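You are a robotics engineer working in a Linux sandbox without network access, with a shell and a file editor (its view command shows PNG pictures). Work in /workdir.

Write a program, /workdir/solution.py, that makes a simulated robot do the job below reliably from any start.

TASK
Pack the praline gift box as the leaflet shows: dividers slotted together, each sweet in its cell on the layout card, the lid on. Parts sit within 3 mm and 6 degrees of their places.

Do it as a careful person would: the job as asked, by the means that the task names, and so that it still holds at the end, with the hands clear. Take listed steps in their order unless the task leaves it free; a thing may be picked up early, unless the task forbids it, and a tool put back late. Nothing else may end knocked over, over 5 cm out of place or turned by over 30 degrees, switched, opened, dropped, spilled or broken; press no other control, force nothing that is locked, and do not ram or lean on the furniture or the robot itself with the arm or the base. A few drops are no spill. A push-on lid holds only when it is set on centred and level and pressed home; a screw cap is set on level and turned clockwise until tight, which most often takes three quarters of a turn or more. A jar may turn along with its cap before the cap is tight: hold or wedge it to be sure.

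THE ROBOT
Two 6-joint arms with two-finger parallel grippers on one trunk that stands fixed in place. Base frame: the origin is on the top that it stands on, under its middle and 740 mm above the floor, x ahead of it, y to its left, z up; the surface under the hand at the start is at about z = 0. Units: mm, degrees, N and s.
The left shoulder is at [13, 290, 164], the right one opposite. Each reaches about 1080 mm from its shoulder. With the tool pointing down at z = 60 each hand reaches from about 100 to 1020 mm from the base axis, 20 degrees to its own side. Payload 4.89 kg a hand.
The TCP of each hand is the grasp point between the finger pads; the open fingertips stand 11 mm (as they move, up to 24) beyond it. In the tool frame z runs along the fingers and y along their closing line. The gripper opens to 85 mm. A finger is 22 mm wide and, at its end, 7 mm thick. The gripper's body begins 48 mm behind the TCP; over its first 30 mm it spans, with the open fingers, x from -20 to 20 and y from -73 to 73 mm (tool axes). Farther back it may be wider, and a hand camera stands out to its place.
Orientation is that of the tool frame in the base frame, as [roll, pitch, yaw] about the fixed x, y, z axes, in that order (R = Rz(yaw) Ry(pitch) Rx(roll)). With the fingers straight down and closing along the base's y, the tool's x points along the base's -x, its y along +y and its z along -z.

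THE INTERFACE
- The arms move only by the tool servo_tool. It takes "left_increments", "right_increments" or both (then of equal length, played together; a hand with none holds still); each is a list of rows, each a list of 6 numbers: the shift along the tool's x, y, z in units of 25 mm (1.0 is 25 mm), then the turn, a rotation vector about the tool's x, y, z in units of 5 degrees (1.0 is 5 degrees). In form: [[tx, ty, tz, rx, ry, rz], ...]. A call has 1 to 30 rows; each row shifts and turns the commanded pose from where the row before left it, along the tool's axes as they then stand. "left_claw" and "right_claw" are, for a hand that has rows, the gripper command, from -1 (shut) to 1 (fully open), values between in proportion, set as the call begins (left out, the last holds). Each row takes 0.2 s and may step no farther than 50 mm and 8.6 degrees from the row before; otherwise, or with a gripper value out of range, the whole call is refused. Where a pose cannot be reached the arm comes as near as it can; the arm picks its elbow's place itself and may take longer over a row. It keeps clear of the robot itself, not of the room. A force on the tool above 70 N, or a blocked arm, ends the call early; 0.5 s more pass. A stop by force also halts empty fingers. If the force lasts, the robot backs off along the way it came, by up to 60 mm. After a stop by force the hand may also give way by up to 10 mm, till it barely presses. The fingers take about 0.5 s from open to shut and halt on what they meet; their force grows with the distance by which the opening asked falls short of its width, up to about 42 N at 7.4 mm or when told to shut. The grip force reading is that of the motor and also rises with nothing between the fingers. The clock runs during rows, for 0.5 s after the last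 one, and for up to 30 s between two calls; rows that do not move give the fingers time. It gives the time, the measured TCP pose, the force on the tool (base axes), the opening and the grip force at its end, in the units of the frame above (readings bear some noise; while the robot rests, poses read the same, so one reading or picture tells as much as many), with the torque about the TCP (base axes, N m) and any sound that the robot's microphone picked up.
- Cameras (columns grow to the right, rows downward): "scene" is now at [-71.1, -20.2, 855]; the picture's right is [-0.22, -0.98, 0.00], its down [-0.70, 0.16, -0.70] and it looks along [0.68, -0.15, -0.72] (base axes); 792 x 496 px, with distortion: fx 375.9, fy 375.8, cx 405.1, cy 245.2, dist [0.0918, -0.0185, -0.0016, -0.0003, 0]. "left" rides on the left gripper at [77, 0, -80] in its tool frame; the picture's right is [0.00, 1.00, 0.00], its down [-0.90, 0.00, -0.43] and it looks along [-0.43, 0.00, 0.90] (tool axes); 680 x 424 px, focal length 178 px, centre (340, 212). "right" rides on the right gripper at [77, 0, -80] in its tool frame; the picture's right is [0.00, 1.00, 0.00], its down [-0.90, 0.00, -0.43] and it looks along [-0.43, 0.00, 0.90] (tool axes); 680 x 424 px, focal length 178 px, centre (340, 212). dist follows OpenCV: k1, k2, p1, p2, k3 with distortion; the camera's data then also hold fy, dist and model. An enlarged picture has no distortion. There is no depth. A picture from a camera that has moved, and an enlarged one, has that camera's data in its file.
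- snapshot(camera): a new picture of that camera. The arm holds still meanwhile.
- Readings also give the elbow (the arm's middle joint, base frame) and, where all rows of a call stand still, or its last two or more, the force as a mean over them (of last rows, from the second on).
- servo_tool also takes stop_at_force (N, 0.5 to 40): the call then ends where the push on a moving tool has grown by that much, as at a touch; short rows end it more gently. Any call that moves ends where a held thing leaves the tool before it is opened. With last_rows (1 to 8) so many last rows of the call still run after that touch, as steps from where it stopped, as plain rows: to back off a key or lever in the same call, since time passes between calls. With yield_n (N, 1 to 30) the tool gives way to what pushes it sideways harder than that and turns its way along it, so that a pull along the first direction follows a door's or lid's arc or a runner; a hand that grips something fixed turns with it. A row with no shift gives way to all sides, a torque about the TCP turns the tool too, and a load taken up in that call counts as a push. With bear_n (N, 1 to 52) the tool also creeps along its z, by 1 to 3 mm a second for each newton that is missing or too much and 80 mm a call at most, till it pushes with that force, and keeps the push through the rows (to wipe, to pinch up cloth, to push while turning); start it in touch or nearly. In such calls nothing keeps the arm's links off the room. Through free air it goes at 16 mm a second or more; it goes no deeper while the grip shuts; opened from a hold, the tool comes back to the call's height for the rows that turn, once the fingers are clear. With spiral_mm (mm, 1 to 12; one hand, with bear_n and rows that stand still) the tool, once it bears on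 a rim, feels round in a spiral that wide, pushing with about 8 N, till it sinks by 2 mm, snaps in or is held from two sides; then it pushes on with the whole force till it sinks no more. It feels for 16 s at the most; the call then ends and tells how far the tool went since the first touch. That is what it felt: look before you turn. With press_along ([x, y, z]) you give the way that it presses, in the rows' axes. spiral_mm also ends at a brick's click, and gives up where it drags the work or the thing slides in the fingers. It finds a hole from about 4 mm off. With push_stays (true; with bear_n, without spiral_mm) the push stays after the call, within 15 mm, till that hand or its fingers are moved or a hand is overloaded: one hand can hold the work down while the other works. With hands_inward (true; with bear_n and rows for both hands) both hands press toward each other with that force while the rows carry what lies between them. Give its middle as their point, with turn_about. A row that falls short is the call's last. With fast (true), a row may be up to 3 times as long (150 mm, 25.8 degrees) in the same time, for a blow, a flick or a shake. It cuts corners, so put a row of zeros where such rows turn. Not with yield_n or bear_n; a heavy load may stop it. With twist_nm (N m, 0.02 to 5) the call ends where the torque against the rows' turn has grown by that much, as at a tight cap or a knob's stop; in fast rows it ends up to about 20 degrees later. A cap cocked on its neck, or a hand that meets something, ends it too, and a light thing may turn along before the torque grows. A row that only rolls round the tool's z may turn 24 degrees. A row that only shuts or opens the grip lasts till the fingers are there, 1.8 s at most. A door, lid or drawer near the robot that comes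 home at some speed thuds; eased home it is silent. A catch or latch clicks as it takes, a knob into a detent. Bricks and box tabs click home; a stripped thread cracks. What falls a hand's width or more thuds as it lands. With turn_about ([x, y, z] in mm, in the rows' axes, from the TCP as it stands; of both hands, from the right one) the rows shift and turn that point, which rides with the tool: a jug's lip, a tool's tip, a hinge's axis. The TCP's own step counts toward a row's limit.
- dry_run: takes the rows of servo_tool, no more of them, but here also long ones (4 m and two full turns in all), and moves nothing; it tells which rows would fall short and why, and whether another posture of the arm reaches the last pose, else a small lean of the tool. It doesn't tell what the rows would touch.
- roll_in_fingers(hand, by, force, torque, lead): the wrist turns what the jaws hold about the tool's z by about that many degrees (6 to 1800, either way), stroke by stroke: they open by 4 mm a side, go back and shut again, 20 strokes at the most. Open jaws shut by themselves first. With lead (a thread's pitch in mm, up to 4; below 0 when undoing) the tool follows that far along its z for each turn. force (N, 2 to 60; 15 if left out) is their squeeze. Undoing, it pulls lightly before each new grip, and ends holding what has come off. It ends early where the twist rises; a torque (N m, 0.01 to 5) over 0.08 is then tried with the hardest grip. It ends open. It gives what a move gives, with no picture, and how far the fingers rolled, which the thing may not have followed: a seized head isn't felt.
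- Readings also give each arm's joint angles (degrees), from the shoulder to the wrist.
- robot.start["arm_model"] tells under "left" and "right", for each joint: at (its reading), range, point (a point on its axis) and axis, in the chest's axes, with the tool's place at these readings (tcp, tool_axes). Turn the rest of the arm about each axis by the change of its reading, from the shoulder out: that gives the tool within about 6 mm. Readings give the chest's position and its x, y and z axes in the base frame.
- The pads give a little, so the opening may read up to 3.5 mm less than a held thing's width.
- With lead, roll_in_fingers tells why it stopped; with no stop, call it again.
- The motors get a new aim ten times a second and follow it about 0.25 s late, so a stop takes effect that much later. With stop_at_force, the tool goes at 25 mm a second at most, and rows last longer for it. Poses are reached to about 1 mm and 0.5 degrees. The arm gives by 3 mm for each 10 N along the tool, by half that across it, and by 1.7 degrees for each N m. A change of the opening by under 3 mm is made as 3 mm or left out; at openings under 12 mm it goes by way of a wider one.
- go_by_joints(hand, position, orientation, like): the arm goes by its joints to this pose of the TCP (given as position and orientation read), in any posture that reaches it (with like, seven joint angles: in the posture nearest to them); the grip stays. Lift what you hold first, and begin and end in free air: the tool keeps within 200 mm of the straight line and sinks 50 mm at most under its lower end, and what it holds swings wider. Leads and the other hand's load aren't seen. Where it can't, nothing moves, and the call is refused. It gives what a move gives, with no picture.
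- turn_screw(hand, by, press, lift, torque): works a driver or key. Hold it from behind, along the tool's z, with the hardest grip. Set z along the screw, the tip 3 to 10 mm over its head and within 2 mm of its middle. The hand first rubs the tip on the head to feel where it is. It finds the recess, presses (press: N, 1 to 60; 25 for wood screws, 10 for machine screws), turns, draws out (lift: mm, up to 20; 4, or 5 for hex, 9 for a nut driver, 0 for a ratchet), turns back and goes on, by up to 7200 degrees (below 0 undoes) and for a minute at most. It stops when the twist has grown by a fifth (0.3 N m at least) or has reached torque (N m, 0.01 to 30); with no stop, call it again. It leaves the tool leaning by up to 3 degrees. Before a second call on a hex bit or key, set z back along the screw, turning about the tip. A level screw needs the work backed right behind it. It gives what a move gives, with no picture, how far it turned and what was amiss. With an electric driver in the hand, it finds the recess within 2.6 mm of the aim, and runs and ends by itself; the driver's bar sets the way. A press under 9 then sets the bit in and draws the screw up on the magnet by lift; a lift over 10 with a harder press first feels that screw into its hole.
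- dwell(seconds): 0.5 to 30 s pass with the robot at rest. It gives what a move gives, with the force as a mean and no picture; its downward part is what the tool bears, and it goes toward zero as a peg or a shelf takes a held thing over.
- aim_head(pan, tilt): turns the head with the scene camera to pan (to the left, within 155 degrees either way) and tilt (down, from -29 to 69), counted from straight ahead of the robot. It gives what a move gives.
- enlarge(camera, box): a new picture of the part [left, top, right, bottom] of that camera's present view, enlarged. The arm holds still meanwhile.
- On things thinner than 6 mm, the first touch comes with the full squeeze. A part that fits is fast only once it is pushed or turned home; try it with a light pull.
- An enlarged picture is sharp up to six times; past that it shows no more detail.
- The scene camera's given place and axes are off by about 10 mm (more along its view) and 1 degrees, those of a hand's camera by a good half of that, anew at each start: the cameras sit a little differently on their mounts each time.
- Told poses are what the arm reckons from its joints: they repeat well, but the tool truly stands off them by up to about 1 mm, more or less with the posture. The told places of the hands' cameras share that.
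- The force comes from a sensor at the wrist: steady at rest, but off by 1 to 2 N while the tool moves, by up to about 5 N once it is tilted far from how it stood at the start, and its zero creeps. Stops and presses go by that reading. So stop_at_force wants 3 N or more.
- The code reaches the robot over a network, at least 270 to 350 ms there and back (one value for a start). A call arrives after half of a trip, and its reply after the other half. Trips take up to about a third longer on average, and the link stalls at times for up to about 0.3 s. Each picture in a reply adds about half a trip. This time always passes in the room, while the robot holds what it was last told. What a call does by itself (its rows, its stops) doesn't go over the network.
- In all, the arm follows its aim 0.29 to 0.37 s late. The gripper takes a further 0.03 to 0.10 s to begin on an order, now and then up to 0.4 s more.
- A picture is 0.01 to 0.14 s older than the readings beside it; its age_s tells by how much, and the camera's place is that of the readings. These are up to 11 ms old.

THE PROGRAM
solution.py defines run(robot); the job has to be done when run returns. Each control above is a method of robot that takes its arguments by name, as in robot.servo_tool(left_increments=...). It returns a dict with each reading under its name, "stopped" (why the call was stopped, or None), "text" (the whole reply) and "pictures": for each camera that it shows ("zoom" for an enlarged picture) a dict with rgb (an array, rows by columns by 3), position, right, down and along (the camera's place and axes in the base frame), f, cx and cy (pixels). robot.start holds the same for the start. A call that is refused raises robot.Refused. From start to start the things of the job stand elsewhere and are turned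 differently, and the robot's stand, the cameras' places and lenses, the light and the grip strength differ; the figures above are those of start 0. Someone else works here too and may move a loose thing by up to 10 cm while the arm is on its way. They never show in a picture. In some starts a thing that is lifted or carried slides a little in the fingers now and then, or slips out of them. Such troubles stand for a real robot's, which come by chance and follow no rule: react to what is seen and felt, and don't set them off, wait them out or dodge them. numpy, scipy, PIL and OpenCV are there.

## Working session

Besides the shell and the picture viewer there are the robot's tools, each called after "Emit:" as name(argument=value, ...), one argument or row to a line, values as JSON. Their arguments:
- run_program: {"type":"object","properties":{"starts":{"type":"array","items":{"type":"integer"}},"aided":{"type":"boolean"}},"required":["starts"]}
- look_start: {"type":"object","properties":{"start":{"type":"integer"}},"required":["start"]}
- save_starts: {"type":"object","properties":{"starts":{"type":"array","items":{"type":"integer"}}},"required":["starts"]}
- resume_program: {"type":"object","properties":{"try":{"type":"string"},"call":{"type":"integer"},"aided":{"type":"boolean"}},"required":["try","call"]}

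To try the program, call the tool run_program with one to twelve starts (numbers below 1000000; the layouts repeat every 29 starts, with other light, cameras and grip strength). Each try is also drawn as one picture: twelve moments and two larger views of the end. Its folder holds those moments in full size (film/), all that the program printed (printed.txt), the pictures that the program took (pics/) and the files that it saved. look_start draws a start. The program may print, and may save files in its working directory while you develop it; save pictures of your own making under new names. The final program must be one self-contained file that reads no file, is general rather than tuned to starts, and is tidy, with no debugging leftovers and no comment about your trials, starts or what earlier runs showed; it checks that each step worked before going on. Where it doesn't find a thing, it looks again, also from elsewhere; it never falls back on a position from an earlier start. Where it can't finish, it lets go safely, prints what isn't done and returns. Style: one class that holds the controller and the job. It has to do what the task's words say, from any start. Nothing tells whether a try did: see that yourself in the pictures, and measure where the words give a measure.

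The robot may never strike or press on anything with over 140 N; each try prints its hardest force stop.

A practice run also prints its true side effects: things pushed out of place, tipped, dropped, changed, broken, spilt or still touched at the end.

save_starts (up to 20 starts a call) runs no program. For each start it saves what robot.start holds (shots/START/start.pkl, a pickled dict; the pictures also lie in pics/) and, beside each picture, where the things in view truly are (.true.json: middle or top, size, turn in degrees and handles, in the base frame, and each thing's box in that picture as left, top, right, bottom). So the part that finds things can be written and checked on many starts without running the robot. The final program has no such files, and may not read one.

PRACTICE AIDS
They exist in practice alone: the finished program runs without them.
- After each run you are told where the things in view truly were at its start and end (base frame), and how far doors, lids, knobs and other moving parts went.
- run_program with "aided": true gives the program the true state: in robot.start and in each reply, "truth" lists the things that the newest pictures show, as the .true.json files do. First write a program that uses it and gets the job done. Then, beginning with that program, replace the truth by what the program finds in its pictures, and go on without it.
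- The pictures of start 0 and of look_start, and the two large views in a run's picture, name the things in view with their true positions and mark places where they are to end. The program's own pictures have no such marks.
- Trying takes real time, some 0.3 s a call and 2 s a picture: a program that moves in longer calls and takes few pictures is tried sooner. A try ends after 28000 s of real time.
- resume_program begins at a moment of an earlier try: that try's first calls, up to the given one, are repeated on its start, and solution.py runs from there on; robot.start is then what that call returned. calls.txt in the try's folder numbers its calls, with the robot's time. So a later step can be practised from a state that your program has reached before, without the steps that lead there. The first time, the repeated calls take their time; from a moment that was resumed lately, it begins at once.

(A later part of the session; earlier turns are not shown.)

View /workdir/dev/a.png

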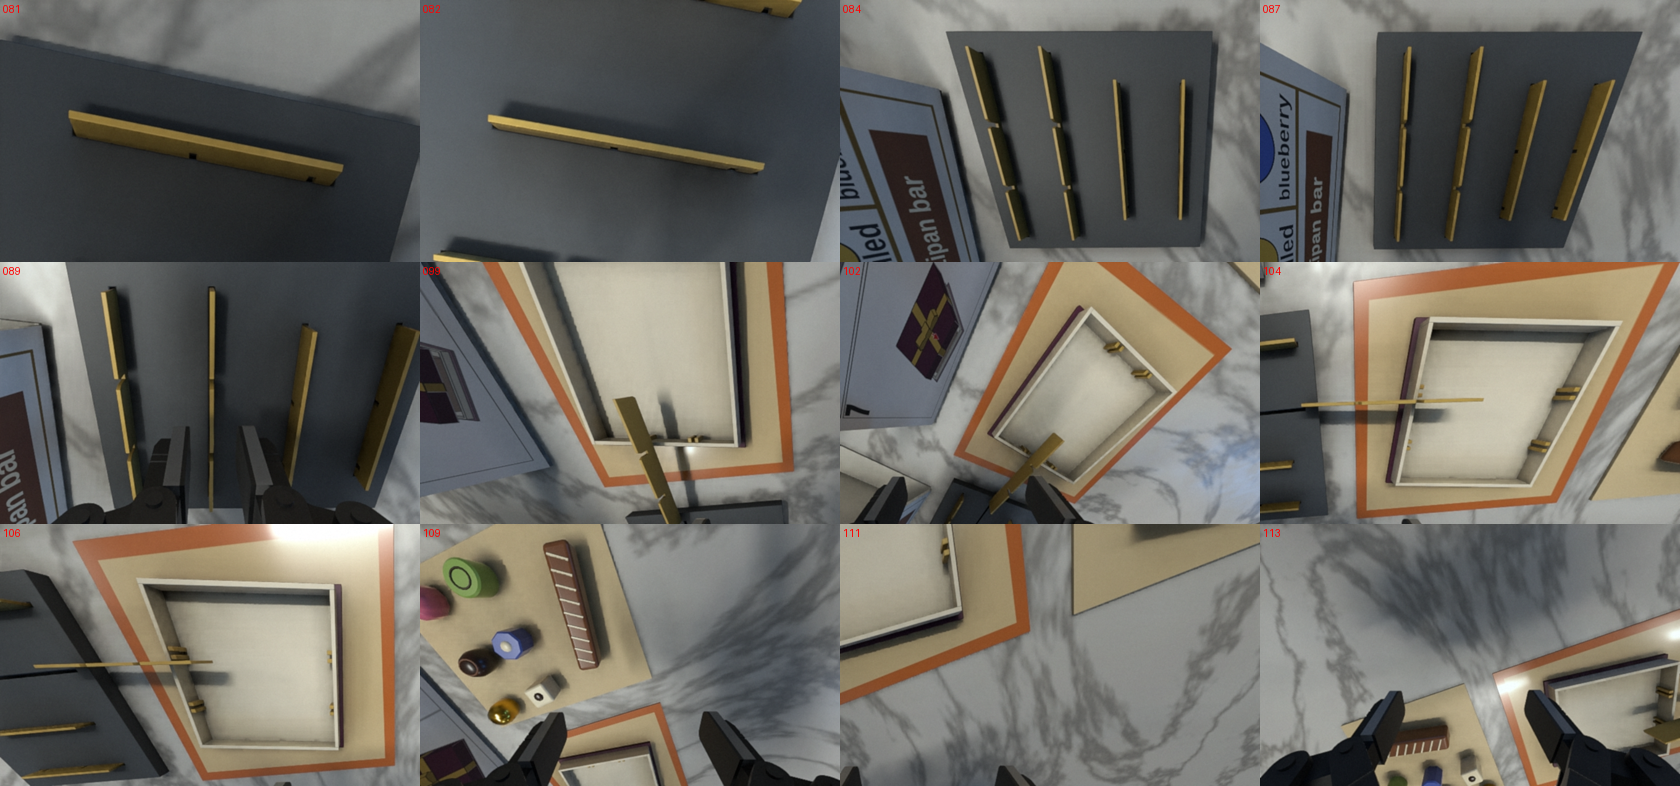

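```bash
cd /workdir; wc -l src/*.py; ls dev runs | head -150
```

```text
   206 src/a_geom.py
   137 src/b_fallen.py
   390 src/b_vision.py
   227 src/c_models.py
   974 src/d_job.py
   138 src/z_dev.py
  2072 total
dev:
a.png
b.png
c_old.txt
cal7.pkl
chk.py
col.pkl
core.py
drop.py
drop2.py
e1.py
e10.py
e11.py
e2.py
e3.py
e4.py
e5.py
e6.py
e7.py
e8.py
e9.py
e_a.py
e_b.py
e_c.py
e_d.py
ed.py
edge.py
edge3.py
edge4.py
edge5.py
edge6.py
edge7.py
edge8.py
ends070.txt
explib.py
firsts.py
flips_close_60.pkl
flips_close_61.pkl
g1.py
g2.py
g3.py
g4.py
geo.py
kin.py
kin2.py
kinlib.py
lab.py
leaf0.npy
leaf1.npy
leaf2.npy
lidreach.py
lr2.py
lr3.py
m0.png
m12.png
m18.png
m24.png
m6.png
mkres.py
mont.py
o1.txt
o2.txt
off.py
only_div.py
p1.py
p2.py
p3.py
par.sh
pinch.py
plot.py
rectv.py
replay.py
res.py
res170.py
res179.py
res2.py
s1.py
showlog.py
sum.py
t.py
t1.py
t2.py
t3.py
t4.py
t5.py
t6.py
t7.py
tr.sh
truth.py
u1.py
u10.py
u11.py
u12.py
u13.py
u14.py
u15.py
u16.py
u17.py
u18.py
u19.py
u2.py
u20.py
u21.py
u3.py
u4.py
u5.py
u6.py
u7.py
u8.py
u9.py
vis.py
w1.py
w2.py
w3.py
w4.py
w5.py
w6.py
w7.py
w8.py
x1.py
y1.py
y10.py
y11.py
y12.py
y13.py
y13_0.pkl
y13_1.pkl
y14.py
y15.py
y16.py
y17.py
y2.py
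y3.py
y4.py
y5.py
y6.py
y7.py
y8.py
y9.py
z1.py
z2.py
z3.py
z4.py
z5.py
z6.py

runs:
002_start1
004_start1
005_start1
```

```bash
cd /workdir; cat src/b_fallen.py; cat dev/off.py; cat dev/replay.py
```

```text
# ---------------------------------------------------------------- finding a thing that lies anyhow

FLIPS = turn([(0, 0, 0), (90, 0, 0), (180, 0, 0), (270, 0, 0), (0, 90, 0), (0, 180, 0), (0, 270, 0), (0, 0, 180)])
SHADE_SPREAD = np.array([0.4, 0.12, 0.12], np.float32)


def relief(bodies, centre, reach, table):
    """A function that tells how high the table and the bodies stand at and right beside given points."""
    axis, eye = np.arange(-reach, reach, 1.), centre + 1e6 * UP
    rays = np.stack(np.meshgrid(axis, axis, -1e6, indexing='ij'), -1).reshape(-1, 3)
    depths = in_batches(lambda batch: cast(eye, batch, bodies, MARBLE).depth, rays, 50000)
    heights = cv2.dilate(np.maximum(eye[2] - 1e6 * depths, table).reshape(len(axis), -1), np.ones((2, 2)))

    def height(points):
        cells = np.ceil(points[..., :2] - centre[:2] + reach).astype(int).clip(0, len(axis) - 1)
        return heights[cells[..., 0], cells[..., 1]]

    return height


def surface(parts, count=2500):
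    """Evenly spread patches of a thing's outside, in random order, with their points, normals, areas and shades."""
    corners = np.vstack([part.points for part in parts])
    low, size = corners.min(0), np.ptp(corners, axis=0)
    cells = np.ceil(size / np.sqrt(2 * size @ np.roll(size, 1) / count))
    grid = low + (np.array(list(np.ndindex(*cells.astype(int)))) + 0.5) * size / cells
    rows = []
    for k, side in product(range(3), (-1, 1)):
        eye = 1e5 * side * np.eye(3)[k]
        rays = grid[grid[:, k] == grid[0, k]] - eye
        met = cast(eye, rays, [(parts, np.eye(4))], UNKNOWN)
        points, areas = eye + rays * met.depth.clip(0, 2)[:, None], abs(met.normal[:, k]) * size.prod() / size[k]
        rows.append(np.c_[points, met.normal, areas / len(rays), shades(0.9 * met.colour)][met.depth < 2])
    rows = np.random.default_rng(0).permutation(np.vstack(rows)).astype(np.float32)
    return Bag(points=rows[:, :3], normals=rows[:, 3:6], areas=rows[:, 6], shades=rows[:, 7:], middle=low + size / 2)


def mismatch(difference):
    return np.log1p(dot(difference / SHADE_SPREAD, difference / SHADE_SPREAD))


def weigh(view, others):
    """Notes for each pixel its shade, how badly the other things explain that, and how far off they lie."""
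    seen = cv2.resize(view.shades, view.size // 2, interpolation=cv2.INTER_AREA)
    pixels = 2 * np.stack(np.meshgrid(*map(np.arange, view.size // 2)), -1).reshape(-1, 2) + 0.5
    rays = np.c_[(pixels - view.centre) / view.focal, np.ones(len(pixels))] @ view.pose[:3, :3].T
    met = cast(view.pose[:3, 3], rays, [*others, *view.fingers], MARBLE)
    difference = seen - shades(met.lit).reshape(seen.shape)
    tint = np.nanmedian(difference, axis=(0, 1))
    difference = np.nan_to_num(difference - tint)
    difference[..., 0] = np.maximum(difference[..., 0], 0.5 * difference[..., 0])       # shadows count for less
    view.evidence = np.dstack([seen - tint, mismatch(difference)]).astype(np.float32)
    view.depths = met.depth.clip(0, 1e4).reshape(seen.shape[:2]).astype(np.float32)


def gain(views, patches, poses, count):
    """How much better the thing at each pose explains the views than its absence does, judged by so many patches."""
    points, normals = np.insert(patches.points[:count], 3, 1, axis=1).T, patches.normals[:count].T
    total = 0
    for view in views:
        local = (inv(view.pose) @ poses)[:, :3].astype(np.float32)
        x, y, z = np.moveaxis(local @ points, 1, 0)
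        nx, ny, nz = np.moveaxis(local[..., :3] @ normals, 1, 0)
        facing = (-(x * nx + y * ny + z * nz) / np.sqrt(x * x + y * y + z * z)).clip(0)
        pixels = np.stack([x, y], -1) / z.clip(1)[..., None] * view.focal + view.centre
        seen = sample(view.evidence, pixels / 2 - 0.25)
        shown = inside(view, pixels) & (z < sample(view.depths, pixels / 2 - 0.25) + 1.5)
        better = np.tanh(seen[..., 3] - mismatch(seen[..., :3] - patches.shades[:count]))
        total += (better * facing * shown) @ patches.areas[:count]
    return 4 * total / len(views) / patches.areas[:count].sum()


def sunk(points, poses, height):
    """How far each point lies under the relief, at each pose."""
    def depths(batch):
        placed = points @ batch[:, :3, :3].transpose(0, 2, 1) + batch[:, None, :3, 3]
        return height(placed) - placed[..., 2]

    return in_batches(depths, poses, 200000 // len(points))


def widened(points, margin):
    """The points, and copies of them shifted sideways by up to the margin."""
    shifts = [turn([0, 0, yaw]) @ [share * margin, 0, 0] for yaw in range(0, 360, 45) for share in (0.5, 1)]
    return np.vstack([points, *(points + shift for shift in shifts)])


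def about(point, rotations, shifts=0):
    """Poses that turn round the point and then shift."""
    poses = np.tile(np.eye(4), (len(rotations), 1, 1))
    poses[:, :3, :3], poses[:, :3, 3] = rotations, point + shifts - rotations @ point
    return poses


def refine(views, thing, poses, height, step, count):
    """Moves each pose by random steps that explain the views better and keep it out of other things; best first."""
    patches, random = thing.patches, np.random.default_rng(count)
    spread = patches.points.std(0)
    strides = step * np.r_[(spread / spread.mean()) ** 0.3, np.degrees((spread @ spread - spread ** 2) ** -0.5)]
    for _ in range(6):
        steps = strides * random.normal(size=(24, 6)) * np.r_[0, random.uniform(0.2, 1, 23)][:, None]
        variants = (poses[:, None] @ about(patches.middle, turn(steps[:, 3:]), steps[:, :3])).reshape(-1, 4, 4)
        buried = sunk(patches.points[:count], variants, height) - (0.5 if thing.soft else 7)
        scores = (gain(views, patches, variants, count) - buried.clip(0, 1).mean(1)).reshape(len(poses), -1)
        poses = variants.reshape(len(poses), -1, 4, 4)[np.arange(len(poses)), scores.argmax(1)]
    order = np.argsort(-scores.max(1))
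    return poses[order], scores.max(1)[order]


def search_anyhow(views, thing, centre, reach, others, height):
    """The pose, at any slant, at which the thing explains most of what the other things leave unexplained."""
    patches, random = thing.patches, np.random.default_rng(0)
    for view in views:
        weigh(view, others)
    spread = patches.points.std(0)
    angles = random.uniform(-180, 180, (20000, 3)) * [1, (spread[2] / spread[0]) ** 0.7, 1]
    places = centre + random.uniform(-reach, reach, angles.shape)
    poses = about(patches.middle, Rotation.from_euler('xyz', angles, degrees=True).as_matrix(), places - patches.middle)
    poses[:, 2, 3] += np.percentile(sunk(patches.points[:60], poses, height), 90, axis=1)
    gains = in_batches(lambda batch: gain(views, patches, batch, 60), poses, 2000)
    poses = np.insert(poses[np.argsort(-gains)], 0, thing.pose, axis=0)
    for keep, step, count in ((60, 4, 150), (20, 2.5, 300), (6, 1.5, 900)):
        poses, scores = refine(views, thing, poses[:keep], height, step, count)
    return Bag(pose=poses[0], likeness=scores[0])


def way_round(views, thing, pose, others, height):
    """Of the flips of a thing that was found anyhow, the one that its colours and edges bear out best."""
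    poses = pose @ about(thing.patches.middle, FLIPS)
    for step, count in ((2, 400), (1, 900), (0.5, 2500)):
        poses, scores = refine(views, thing, poses, height, step, count)
    moves, likely = np.eye(6)[:6 if thing.period > 1 else 5], scores > scores[0] - 0.25
    fits = [fit(views, thing.parts, pose, moves, None, others, MARBLE) for pose in poses[likely]]
    votes = [np.hstack([0, *(borne_out(edges, each.pose) - 0.5 for edges in each.outlines)]) for each in fits]
    return fits[np.argmax(scores[likely] + np.array([each.sum() for each in votes]) / max(map(len, votes)))]
from core import *
exec(open('/workdir/src/d_job.py').read())
STAND={i:'A' for i in (0,1,2,4,7,8,11,12,13,15,21,23)}; STAND.update({i:'B' for i in (3,5,10,24,26)}); CS=(6,9,14,16,17,18,19,20,22,25,27,28); STAND.update({i:'C' for i in CS})
def world(i,packed=True):
    p=Packer(Bag(start=start(i))); T=truth(i); p.hand='right' if STAND[i]=='A' else 'left'
    g=lambda n:[t for t in T if t['name']==n]
    for th in (p.box,p.lid,p.leaflet,p.card,p.bar,*p.pralines): th.pose=(lambda c: tp(c[0]) if c else flat(800,-150,0,135))(g(ALIAS.get(th.name,th.name)))
    D=g('long divider')+g('short divider')
    for th,t in zip(p.dividers,D): th.pose=tp(t)
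    p.rack.pose=flat(*np.mean([t['centre'][:2] for t in D],0),0,D[0]['yaw'])
    for th,c in zip(p.pralines,CELLS): th.place=flat(*c,FLOOR)
    if packed:
        for th in p.to_pack[:-1]: th.pose=p.box.pose@th.place
    idle='left' if p.hand=='right' else 'right'; p.idle_arm=upper_arm(idle,hold(420,-560*SIDES[idle],400,180))
    return p
def restore(run,k,L=None):
    """Packer as at picture #k of a run."""
    L=L or load(run); l=L[k-1]; i=int(run.split('start')[1])%29
    p=Packer(Bag(start=start(i))); p.hand=l['hand']; p.mount=l['mount']; p.table=l['table']; pool=[p.mat,p.box,p.rack,p.leaflet,p.card,*p.to_pack,p.board]
    for n,P in l['poses']:
        th=[t for t in pool if t.name==n and t.pose is None][0]; th.pose=P
    for th,c in zip([[q for q in p.pralines if q.name==n][0] for n in LAYOUT],CELLS): th.place=flat(*c,FLOOR)
    idle='left' if p.hand=='right' else 'right'; p.idle_arm=upper_arm(idle,hold(420,-560*SIDES[idle],400,180))
    v=lv(l); p.aim=v.tool; p.pose=lambda: p.aim; p.state={p.hand+'_finger_gap':l['gap']}
    p.cur=[t for t in p.to_pack if t.name==l['cur']]; p.cur=p.cur[0] if p.cur else None
    if l['held'] is not None: p.held=p.cur; p.held.in_hand=l['held']
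    return p,v,L
import sys,json,re
exec(open('core.py').read()); exec(open('/workdir/src/d_job.py').read())
from PIL import Image
def pic(f):
    p=json.load(open(f[:-4]+'.json')); p['rgb']=np.array(Image.open(f).convert('RGB')); return p
class Done(Exception): pass
class Mock:
    Refused=KeyError
    def __init__(s,d,n,limit):
        s.fs=[f for f in sorted(glob.glob(d+'/pics/*.png'),key=lambda f:int(f.split('/')[-1].split('_')[0])) if '/000_' not in f]; s.limit=limit; s.k=0
        s.start=dict(start(n%29)); s.start['pictures']={c:pic(d+f'/pics/000_{c}.png') for c in('left','right','scene')}
        s.T={h:view_of(s.start['pictures'][h]).told@inv(CAMERA) for h in SIDES}; s.st=dict(s.start); s.upd(); s.start.update(s.st)
    def upd(s):
        for h in SIDES: s.st[h+'_position']=s.T[h][:3,3].tolist(); s.st[h+'_orientation']=Rotation.from_matrix(s.T[h][:3,:3]).as_euler('xyz',degrees=True).tolist()
        s.st['stopped']=None; s.st.pop('pictures',None); return dict(s.st)
    def servo_tool(s,**k):
        for h in SIDES:
            for r in k.get(h+'_increments',[]): s.T[h]=s.T[h]@twist(np.array(r)*ROW_UNITS)
            if h+'_claw' in k: s.st[h+'_finger_gap']=42.5*(k[h+'_claw']+1)
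        return s.upd()
    def nxt(s):
        s.k+=1
        if s.k>s.limit: raise Done
        s.f=s.fs[s.k-1]; return pic(s.f)
    def snapshot(s,camera): return {'pictures':{camera:s.nxt()}}
    def enlarge(s,camera,box):
        p=s.nxt(); e=offset(s.T[camera],view_of(p).told@inv(CAMERA)); print('  pic',s.f[-12:],'off',abs(e).max().round(1)); return {'pictures':{'zoom':p}}
class P(Packer):
    def follow(s,poses,gap=None,**k):
        s.aim=poses[-1]; s.robot.T[s.hand]=s.aim@inv(s.bias); s.state=s.robot.servo_tool(**({} if gap is None else {s.hand+'_claw':2*gap/85-1}))
    def face(s,t,*a):
        b=t.pose.copy(); r=super().face(t,*a); print('face',t.name,b[:3,3],round(yaw_of(b),1),r,'->',round(yaw_of(t.pose),1)); return r
    def shift(s,t,p):
        super().shift(t,p)
        if t is s.box: print('box',p[:3,3],round(yaw_of(p),1))
    def calibrate(s):
        r=super().calibrate(); print('cal',r,offset(np.eye(4),s.mount),s.box.pose[:3,3],yaw_of(s.box.pose)); return r
if __name__=='__main__':
    n=int(sys.argv[2]); p=P(Mock(f'/workdir/runs/{sys.argv[1]}_start{n}',n,int(sys.argv[3])))
    try: p.survey()
    except Done: pass
```

```bash
cd /workdir; grep -n "def " src/d_job.py | awk -F'def ' '{printf "%s ", $0}' | cut -c1-6000; echo; sed -n '/def find_fallen/,/^    def [a-z_]*(.*):$/p' src/d_job.py | head -80; ls runs/072_start224 runs/072_start224/pics | head -60
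```

```text
26:    def __init__(self, robot): 45:    def known(self, *but): 49:    def boxed(self, thing): 52:    def contents(self, thing): 57:    def bodies(self, *but): 61:    def points(self, things): 64:    def obstacles(self, *but): 69:    def everything(self, *but): 73:    def relief_without(self, thing, centre, reach): 76:    def goal(self, thing): 84:    def use(self, hand): 88:    def reading(self, name): 91:    def pose(self): 95:    def follow(self, poses, gap=None, **options): 112:    def move(self, poses, **options): 117:    def go(self, goal, pace=40, **options): 120:    def rise(self, height, pace=20): 123:    def withdraw(self, height=30, pace=10): 127:    def lower(self, depth, pace, force=5): 133:    def grip(self, gap): 136:    def settle(self, goal, tolerance): 145:    def underside(self, pose): 150:    def headroom(self, poses): 159:    def way_to(self, goal): 176:    def travel(self, goal, gap=None): 184:    def picture(self, points, margin): 195:    def look(self, points, margin=10): 203:    def stand_over(self, point, distance, yaw=None, tilt=0, gap=None): 221:    def candidates(self, view, thing, centre, reach, count): 228:    def recognise(self, view, thing, centre): 237:    def spot(self, view, thing, centre, reach): 242:    def find(self, things, centre, reach, distance): 259:    def measure(self, thing, views, reach=12): 276:    def shift(self, thing, pose): 282:    def inspect(self, thing, spin=0): 292:    def tour(self, point, reach): 303:    def find_fallen(self, thing): 323:    def locate(self, thing): 343:    def locate_neighbours(self, thing): 349:    def face(self, thing, views, yaws, spans=None): 360:    def find_mat(self): 379:    def choose_hand(self): 387:    def calibrate(self): 415:    def views_of_card(self): 425:    def read_card(self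): 444:    def measure_surfaces(self): 454:    def survey(self): 488:    def opening(self, thing): 491:    def best_grip(self, thing): 504:    def slides(self): 509:        def overlap(pose): 524:    def plan_slide(self): 543:    def draw_in_lid(self): 552:    def drag(self, first, last, force): 561:    def holding(self, thing): 565:    def reach_for(self, thing, grip, opening): 579:    def squeeze(self, thing, width): 582:    def lift(self, thing, in_hand): 588:    def pick(self, thing, views): 598:    def measure_held(self, view): 608:    def align(self, thing, height): 622:    def set_down(self, thing, goal, drop=0): 637:    def release(self, gap): 642:    def check_box_beside_lid(self, height): 649:    def place(self, thing): 663:    def in_place(self, thing): 671:    def plan_rescue(self, thing): 695:    def best_plan(self, plans, obstacles): 706:    def take_by_edges(self, thing): 736:    def plan_push(self, thing, height, depth): 758:    def push_along(self, thing, height, depth): 771:    def topple(self, thing): 788:    def take_from_cell(self, thing): 815:    def way_out(self, thing, height): 830:    def rake(self, thing): 851:    def set_up(self, thing): 867:    def free_spots(self, thing, standing, margin): 877:    def resting_place(self, thing): 895:    def let_go(self): 912:    def left_to_pack(self): 915:    def confirm(self, thing): 922:    def ready_for_lid(self): 931:    def advance(self, thing): 948:    def work_on(self, thing): 959:    def run(self): 973:def run(robot): 

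    def find_fallen(self, thing):
        """Searches for a thing that may lie anyhow, round where it was last and then farther out."""
        last, others = np.r_[apply(thing.pose, thing.patches.middle)[:2], self.table + 10], self.bodies(thing)
        height = self.relief_without(thing, last, 400)
        toward_box = bearing(self.box.pose[:3, 3] - last)
        for distance, heading in [(0, 0), *product([190], (0, 60, -60, 120, -120, 180))]:
            point = apply(flat(*last, toward_box + heading), (distance, 0, 0))
            for reach, margin in ((120, 0), (12, thing.radius)):
                views = self.tour(point, reach + margin)
                found = search_anyhow(views, thing, point, reach, others, height) if len(views) > 1 else None
                if not found or found.likeness < 0.08:
                    break
                point = apply(found.pose, thing.patches.middle)
            else:
                found = way_round(views, thing, found.pose, others, height)
                if found.support > 0.4:
                    thing.pose = level(found.pose) if thing.soft and slant(found.pose) < 6 else found.pose
                    return views
        return None

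    def locate(self, thing):
runs/072_start224:
calls.txt
film
film.png
pics
printed.txt
solution.py

runs/072_start224/pics:
000_left.json
000_left.png
000_right.json
000_right.png
000_scene.json
000_scene.png
006_left.json
006_left.png
007_right.json
007_right.png
008_scene.json
008_scene.png
012_zoom.json
012_zoom.png
013_zoom.json
013_zoom.png
014_zoom.json
014_zoom.png
017_zoom.json
017_zoom.png
018_zoom.json
018_zoom.png
019_zoom.json
019_zoom.png
023_zoom.json
023_zoom.png
025_zoom.json
025_zoom.png
028_zoom.json
028_zoom.png
030_zoom.json
030_zoom.png
033_zoom.json
033_zoom.png
035_zoom.json
035_zoom.png
038_zoom.json
038_zoom.png
039_zoom.json
039_zoom.png
040_zoom.json
040_zoom.png
042_zoom.json
042_zoom.png
043_zoom.json
043_zoom.png
045_zoom.json
045_zoom.png
048_zoom.json
048_zoom.png
049_zoom.json
```

```bash
cd /workdir; sed -n 255,348p src/d_job.py; sed -n 908,974p src/d_job.py; ls runs/072_start224/pics | grep png | tr '\n' ' '; sed -n 70,125p runs/072_start224/calls.txt | cut -c1-150
```

```text
            if not missing:
                return
        raise Trouble('could not find the ' + ', the '.join(thing.name for thing in missing))

    def measure(self, thing, views, reach=12):
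        """Fits the thing's pose, within reach of where it was, to the views, and tells whether they bear it out.

        One view tells its place; two tell its height as well, and the slant of all but a sweet.
        """
        moves, spans = [X, Y] + [YAW] * (thing.period > 1), reach and spans_of(thing, reach)
        if len(views) > 1:
            moves += [Z] if thing.soft else [PITCH, Z, ROLL]
        method = triangulate if len(views) > 1 else fit
        yaws = (0, 90) if thing is self.lid and len(views) > 1 else (0,)
        result = max((method(views, thing.parts, thing.pose @ flat(0, 0, 0, yaw), np.array(moves), spans,
                             self.bodies(thing), thing.ground) for yaw in yaws), key=lambda result: result.support)
        seen = result.support > (BORNE_OUT if reach else 0.3)
        if seen:
            self.shift(thing, result.pose)
        return seen

    def shift(self, thing, pose):
        """Notes a thing's new pose; what is in the box goes along with it."""
        for content in self.contents(thing):
            content.pose = pose @ inv(thing.pose) @ content.pose
        thing.pose = pose

    def inspect(self, thing, spin=0):
        """Views of the thing: one from straight above, or one from either side of it."""
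        views = []
        yaw = yaw_of(self.aim) + wrap(yaw_of(thing.pose) - yaw_of(self.aim), thing.period)
        for aside in thing.standpoints:
            self.stand_over(apply(flat(*thing.pose[:3, 3], yaw), (0, aside, thing.height / 2)),
                            160 + 0.7 * thing.radius, yaw + spin, gap=None if self.held else 50)
            views.append(self.look(self.points([self.box if self.boxed(thing) else thing]), 20))
        return views

    def tour(self, point, reach):
        """Views of what lies within reach of the point, from as many of four sides as are clear."""
        views, yaw = [], yaw_of(self.aim)
        for spin, aside in ((0, -110), (0, 110), (90, 110), (90, -110)):
            try:
                self.stand_over(apply(flat(*point, yaw + spin), (0, aside, 0)), 170, yaw + spin, gap=FULL_GAP)
            except Trouble:
                continue
            views.append(self.look(point[None], reach))
        return views

    def find_fallen(self, thing):
        """Searches for a thing that may lie anyhow, round where it was last and then farther out."""
        last, others = np.r_[apply(thing.pose, thing.patches.middle)[:2], self.table + 10], self.bodies(thing)
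        height = self.relief_without(thing, last, 400)
        toward_box = bearing(self.box.pose[:3, 3] - last)
        for distance, heading in [(0, 0), *product([190], (0, 60, -60, 120, -120, 180))]:
            point = apply(flat(*last, toward_box + heading), (distance, 0, 0))
            for reach, margin in ((120, 0), (12, thing.radius)):
                views = self.tour(point, reach + margin)
                found = search_anyhow(views, thing, point, reach, others, height) if len(views) > 1 else None
                if not found or found.likeness < 0.08:
                    break
                point = apply(found.pose, thing.patches.middle)
            else:
                found = way_round(views, thing, found.pose, others, height)
                if found.support > 0.4:
                    thing.pose = level(found.pose) if thing.soft and slant(found.pose) < 6 else found.pose
                    return views
        return None

    def locate(self, thing):
        """Measures the thing, and searches for it if it is no longer where it was."""
        if thing.fallen:
            views = self.find_fallen(thing)
            if views is None:
                self.find([thing], self.box.pose[:3, 3], 420, 380)
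                thing.fallen = False
            elif slant(thing.pose) > 6 or not self.boxed(thing):
                return views
        for attempt in range(4):
            views = self.inspect(thing, 60 * attempt)
            if thing in self.contents(self.box) and not self.measure(self.box, views[:1], 3):
                self.locate(self.box)
                continue
            seen = attempt or self.boxed(thing) or any(self.recognise(view, thing, thing.pose[:3, 3]) for view in views)
            if seen and self.measure(thing, views):
                return views
            self.find([thing], thing.pose[:3, 3], 130, 300)
        raise Trouble(f'could not measure the {thing.name}')

    def locate_neighbours(self, thing):
        """Measures the loose things that lay near enough to this one to have been moved up against it."""
        for other in self.left_to_pack():
            if other is not thing and norm((other.pose - thing.pose)[:2, 3]) < 120 + other.radius:
                self.locate(other)

        self.release(self.reading('finger_gap') + (12 if thing.soft else 26))

    # ------------------------------------------------------------ packing

    def left_to_pack(self):
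        return [thing for thing in self.to_pack if thing not in self.packed]

    def confirm(self, thing):
        """Measures the thing, and counts it as packed if it is in its place."""
        views = self.locate(thing)
        if self.in_place(thing):
            self.packed.append(thing)
        return views

    def ready_for_lid(self):
        """Looks over all that is packed, and more closely at whatever seems out of place."""
        views = self.locate(self.box)
        for thing in list(self.packed):
            if not (self.measure(thing, views, 3) and self.in_place(thing)):
                self.packed.remove(thing)
                self.confirm(thing)
        return self.left_to_pack() == [self.lid]

    def advance(self, thing):
        """Takes the next step that brings a thing to its place."""
        views = self.confirm(thing)
        if thing in self.packed:
            return
        grip = self.best_grip(thing)
        if thing is not self.lid and not (grip.clear and slant(thing.pose) < UPRIGHT):
            self.set_up(thing)
        elif thing is self.lid and grip.room < 1.5 * LEAST_ROOM:
            self.draw_in_lid()
        elif thing is self.lid and norm(offset(self.box.pose, thing.pose)[:2]) < LID_HALF.sum():
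            self.pick(thing, views)         # it sits askew, and may have shifted what is under it
            self.let_go()
        elif thing is not self.lid or self.ready_for_lid():
            self.pick(thing, views)
            self.place(thing)

    def work_on(self, thing):
        thing.tries += 1
        if thing.tries > TRIES:
            raise Trouble(f'the {thing.name} would not go into its place')
        try:
            self.advance(thing)
        except (Trouble, self.robot.Refused) as trouble:
            print(f'Trying again: {trouble}.')
            thing.fallen = thing is not self.lid
            self.let_go()

    def run(self):
        try:
            self.survey()
            while self.left_to_pack():
                self.work_on(self.left_to_pack()[0])
            self.rise(80)
            print('The box is packed and its lid is on.')
        except (Trouble, self.robot.Refused) as trouble:
            print(f'Gave up: {trouble}. Not packed: {", ".join(thing.name for thing in self.left_to_pack())}.')
        finally:
            if self.held:
                self.let_go()


def run(robot):
    Packer(robot).run()
000_left.png 000_right.png 000_scene.png 006_left.png 007_right.png 008_scene.png 012_zoom.png 013_zoom.png 014_zoom.png 017_zoom.png 018_zoom.png 019_zoom.png 023_zoom.png 025_zoom.png 028_zoom.png 030_zoom.png 033_zoom.png 035_zoom.png 038_zoom.png 039_zoom.png 040_zoom.png 042_zoom.png 043_zoom.png 045_zoom.png 048_zoom.png 049_zoom.png 052_zoom.png 053_zoom.png 054_zoom.png 055_zoom.png 058_zoom.png 059_zoom.png 060_zoom.png 061_zoom.png 062_zoom.png 063_zoom.png 065_zoom.png 066_zoom.png 068_zoom.png 071_zoom.png 075_zoom.png 077_zoom.png 078_zoom.png 079_zoom.png 081_zoom.png 082_zoom.png 084_zoom.png 087_zoom.png 089_zoom.png 099_zoom.png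 102_zoom.png 104_zoom.png 106_zoom.png 109_zoom.png 111_zoom.png 113_zoom.png 116_zoom.png 118_zoom.png 121_zoom.png 123_zoom.png 125_zoom.png 127_zoom.png 130_zoom.png 132_zoom.png 134_zoom.png 137_zoom.png 139_zoom.png 141_zoom.png 144_zoom.png 146_zoom.png 148_zoom.png 150_zoom.png 153_zoom.png 155_zoom.png 157_zoom.png 160_zoom.png 70 182.9 s servo_tool
71 183.2 s enlarge
72 184.6 s servo_tool
73 186.8 s servo_tool
74 188.5 s servo_tool
75 190.0 s servo_tool
76 192.6 s servo_tool
77 194.4 s servo_tool
78 195.9 s servo_tool
79 198.1 s servo_tool
80 198.4 s enlarge
81 201.5 s servo_tool
82 201.9 s enlarge
83 204.9 s servo_tool
84 205.2 s enlarge
85 208.3 s servo_tool
86 208.7 s enlarge
87 216.0 s servo_tool
88 216.3 s enlarge
89 220.9 s servo_tool
90 221.2 s enlarge
91 227.3 s servo_tool
92 227.7 s enlarge
93 231.3 s servo_tool
94 231.7 s enlarge
95 236.0 s servo_tool
96 236.3 s enlarge
97 242.2 s servo_tool
98 242.5 s enlarge
99 245.1 s servo_tool
100 245.4 s enlarge
101 250.7 s servo_tool
102 251.1 s enlarge
103 254.2 s servo_tool
104 254.5 s enlarge
105 260.4 s servo_tool
106 260.7 s enlarge
107 267.0 s servo_tool
108 267.4 s enlarge
109 272.9 s servo_tool
110 273.2 s enlarge
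111 280.2 s servo_tool
112 280.5 s enlarge
113 287.0 s servo_tool
114 287.4 s enlarge
115 294.4 s servo_tool
116 294.7 s enlarge
117 297.0 s servo_tool
118 297.3 s enlarge
119 301.0 s servo_tool
120 301.4 s enlarge
121 304.5 s servo_tool
122 304.9 s enlarge
123 311.1 s servo_tool
124 311.4 s enlarge
125 316.1 s servo_tool
```

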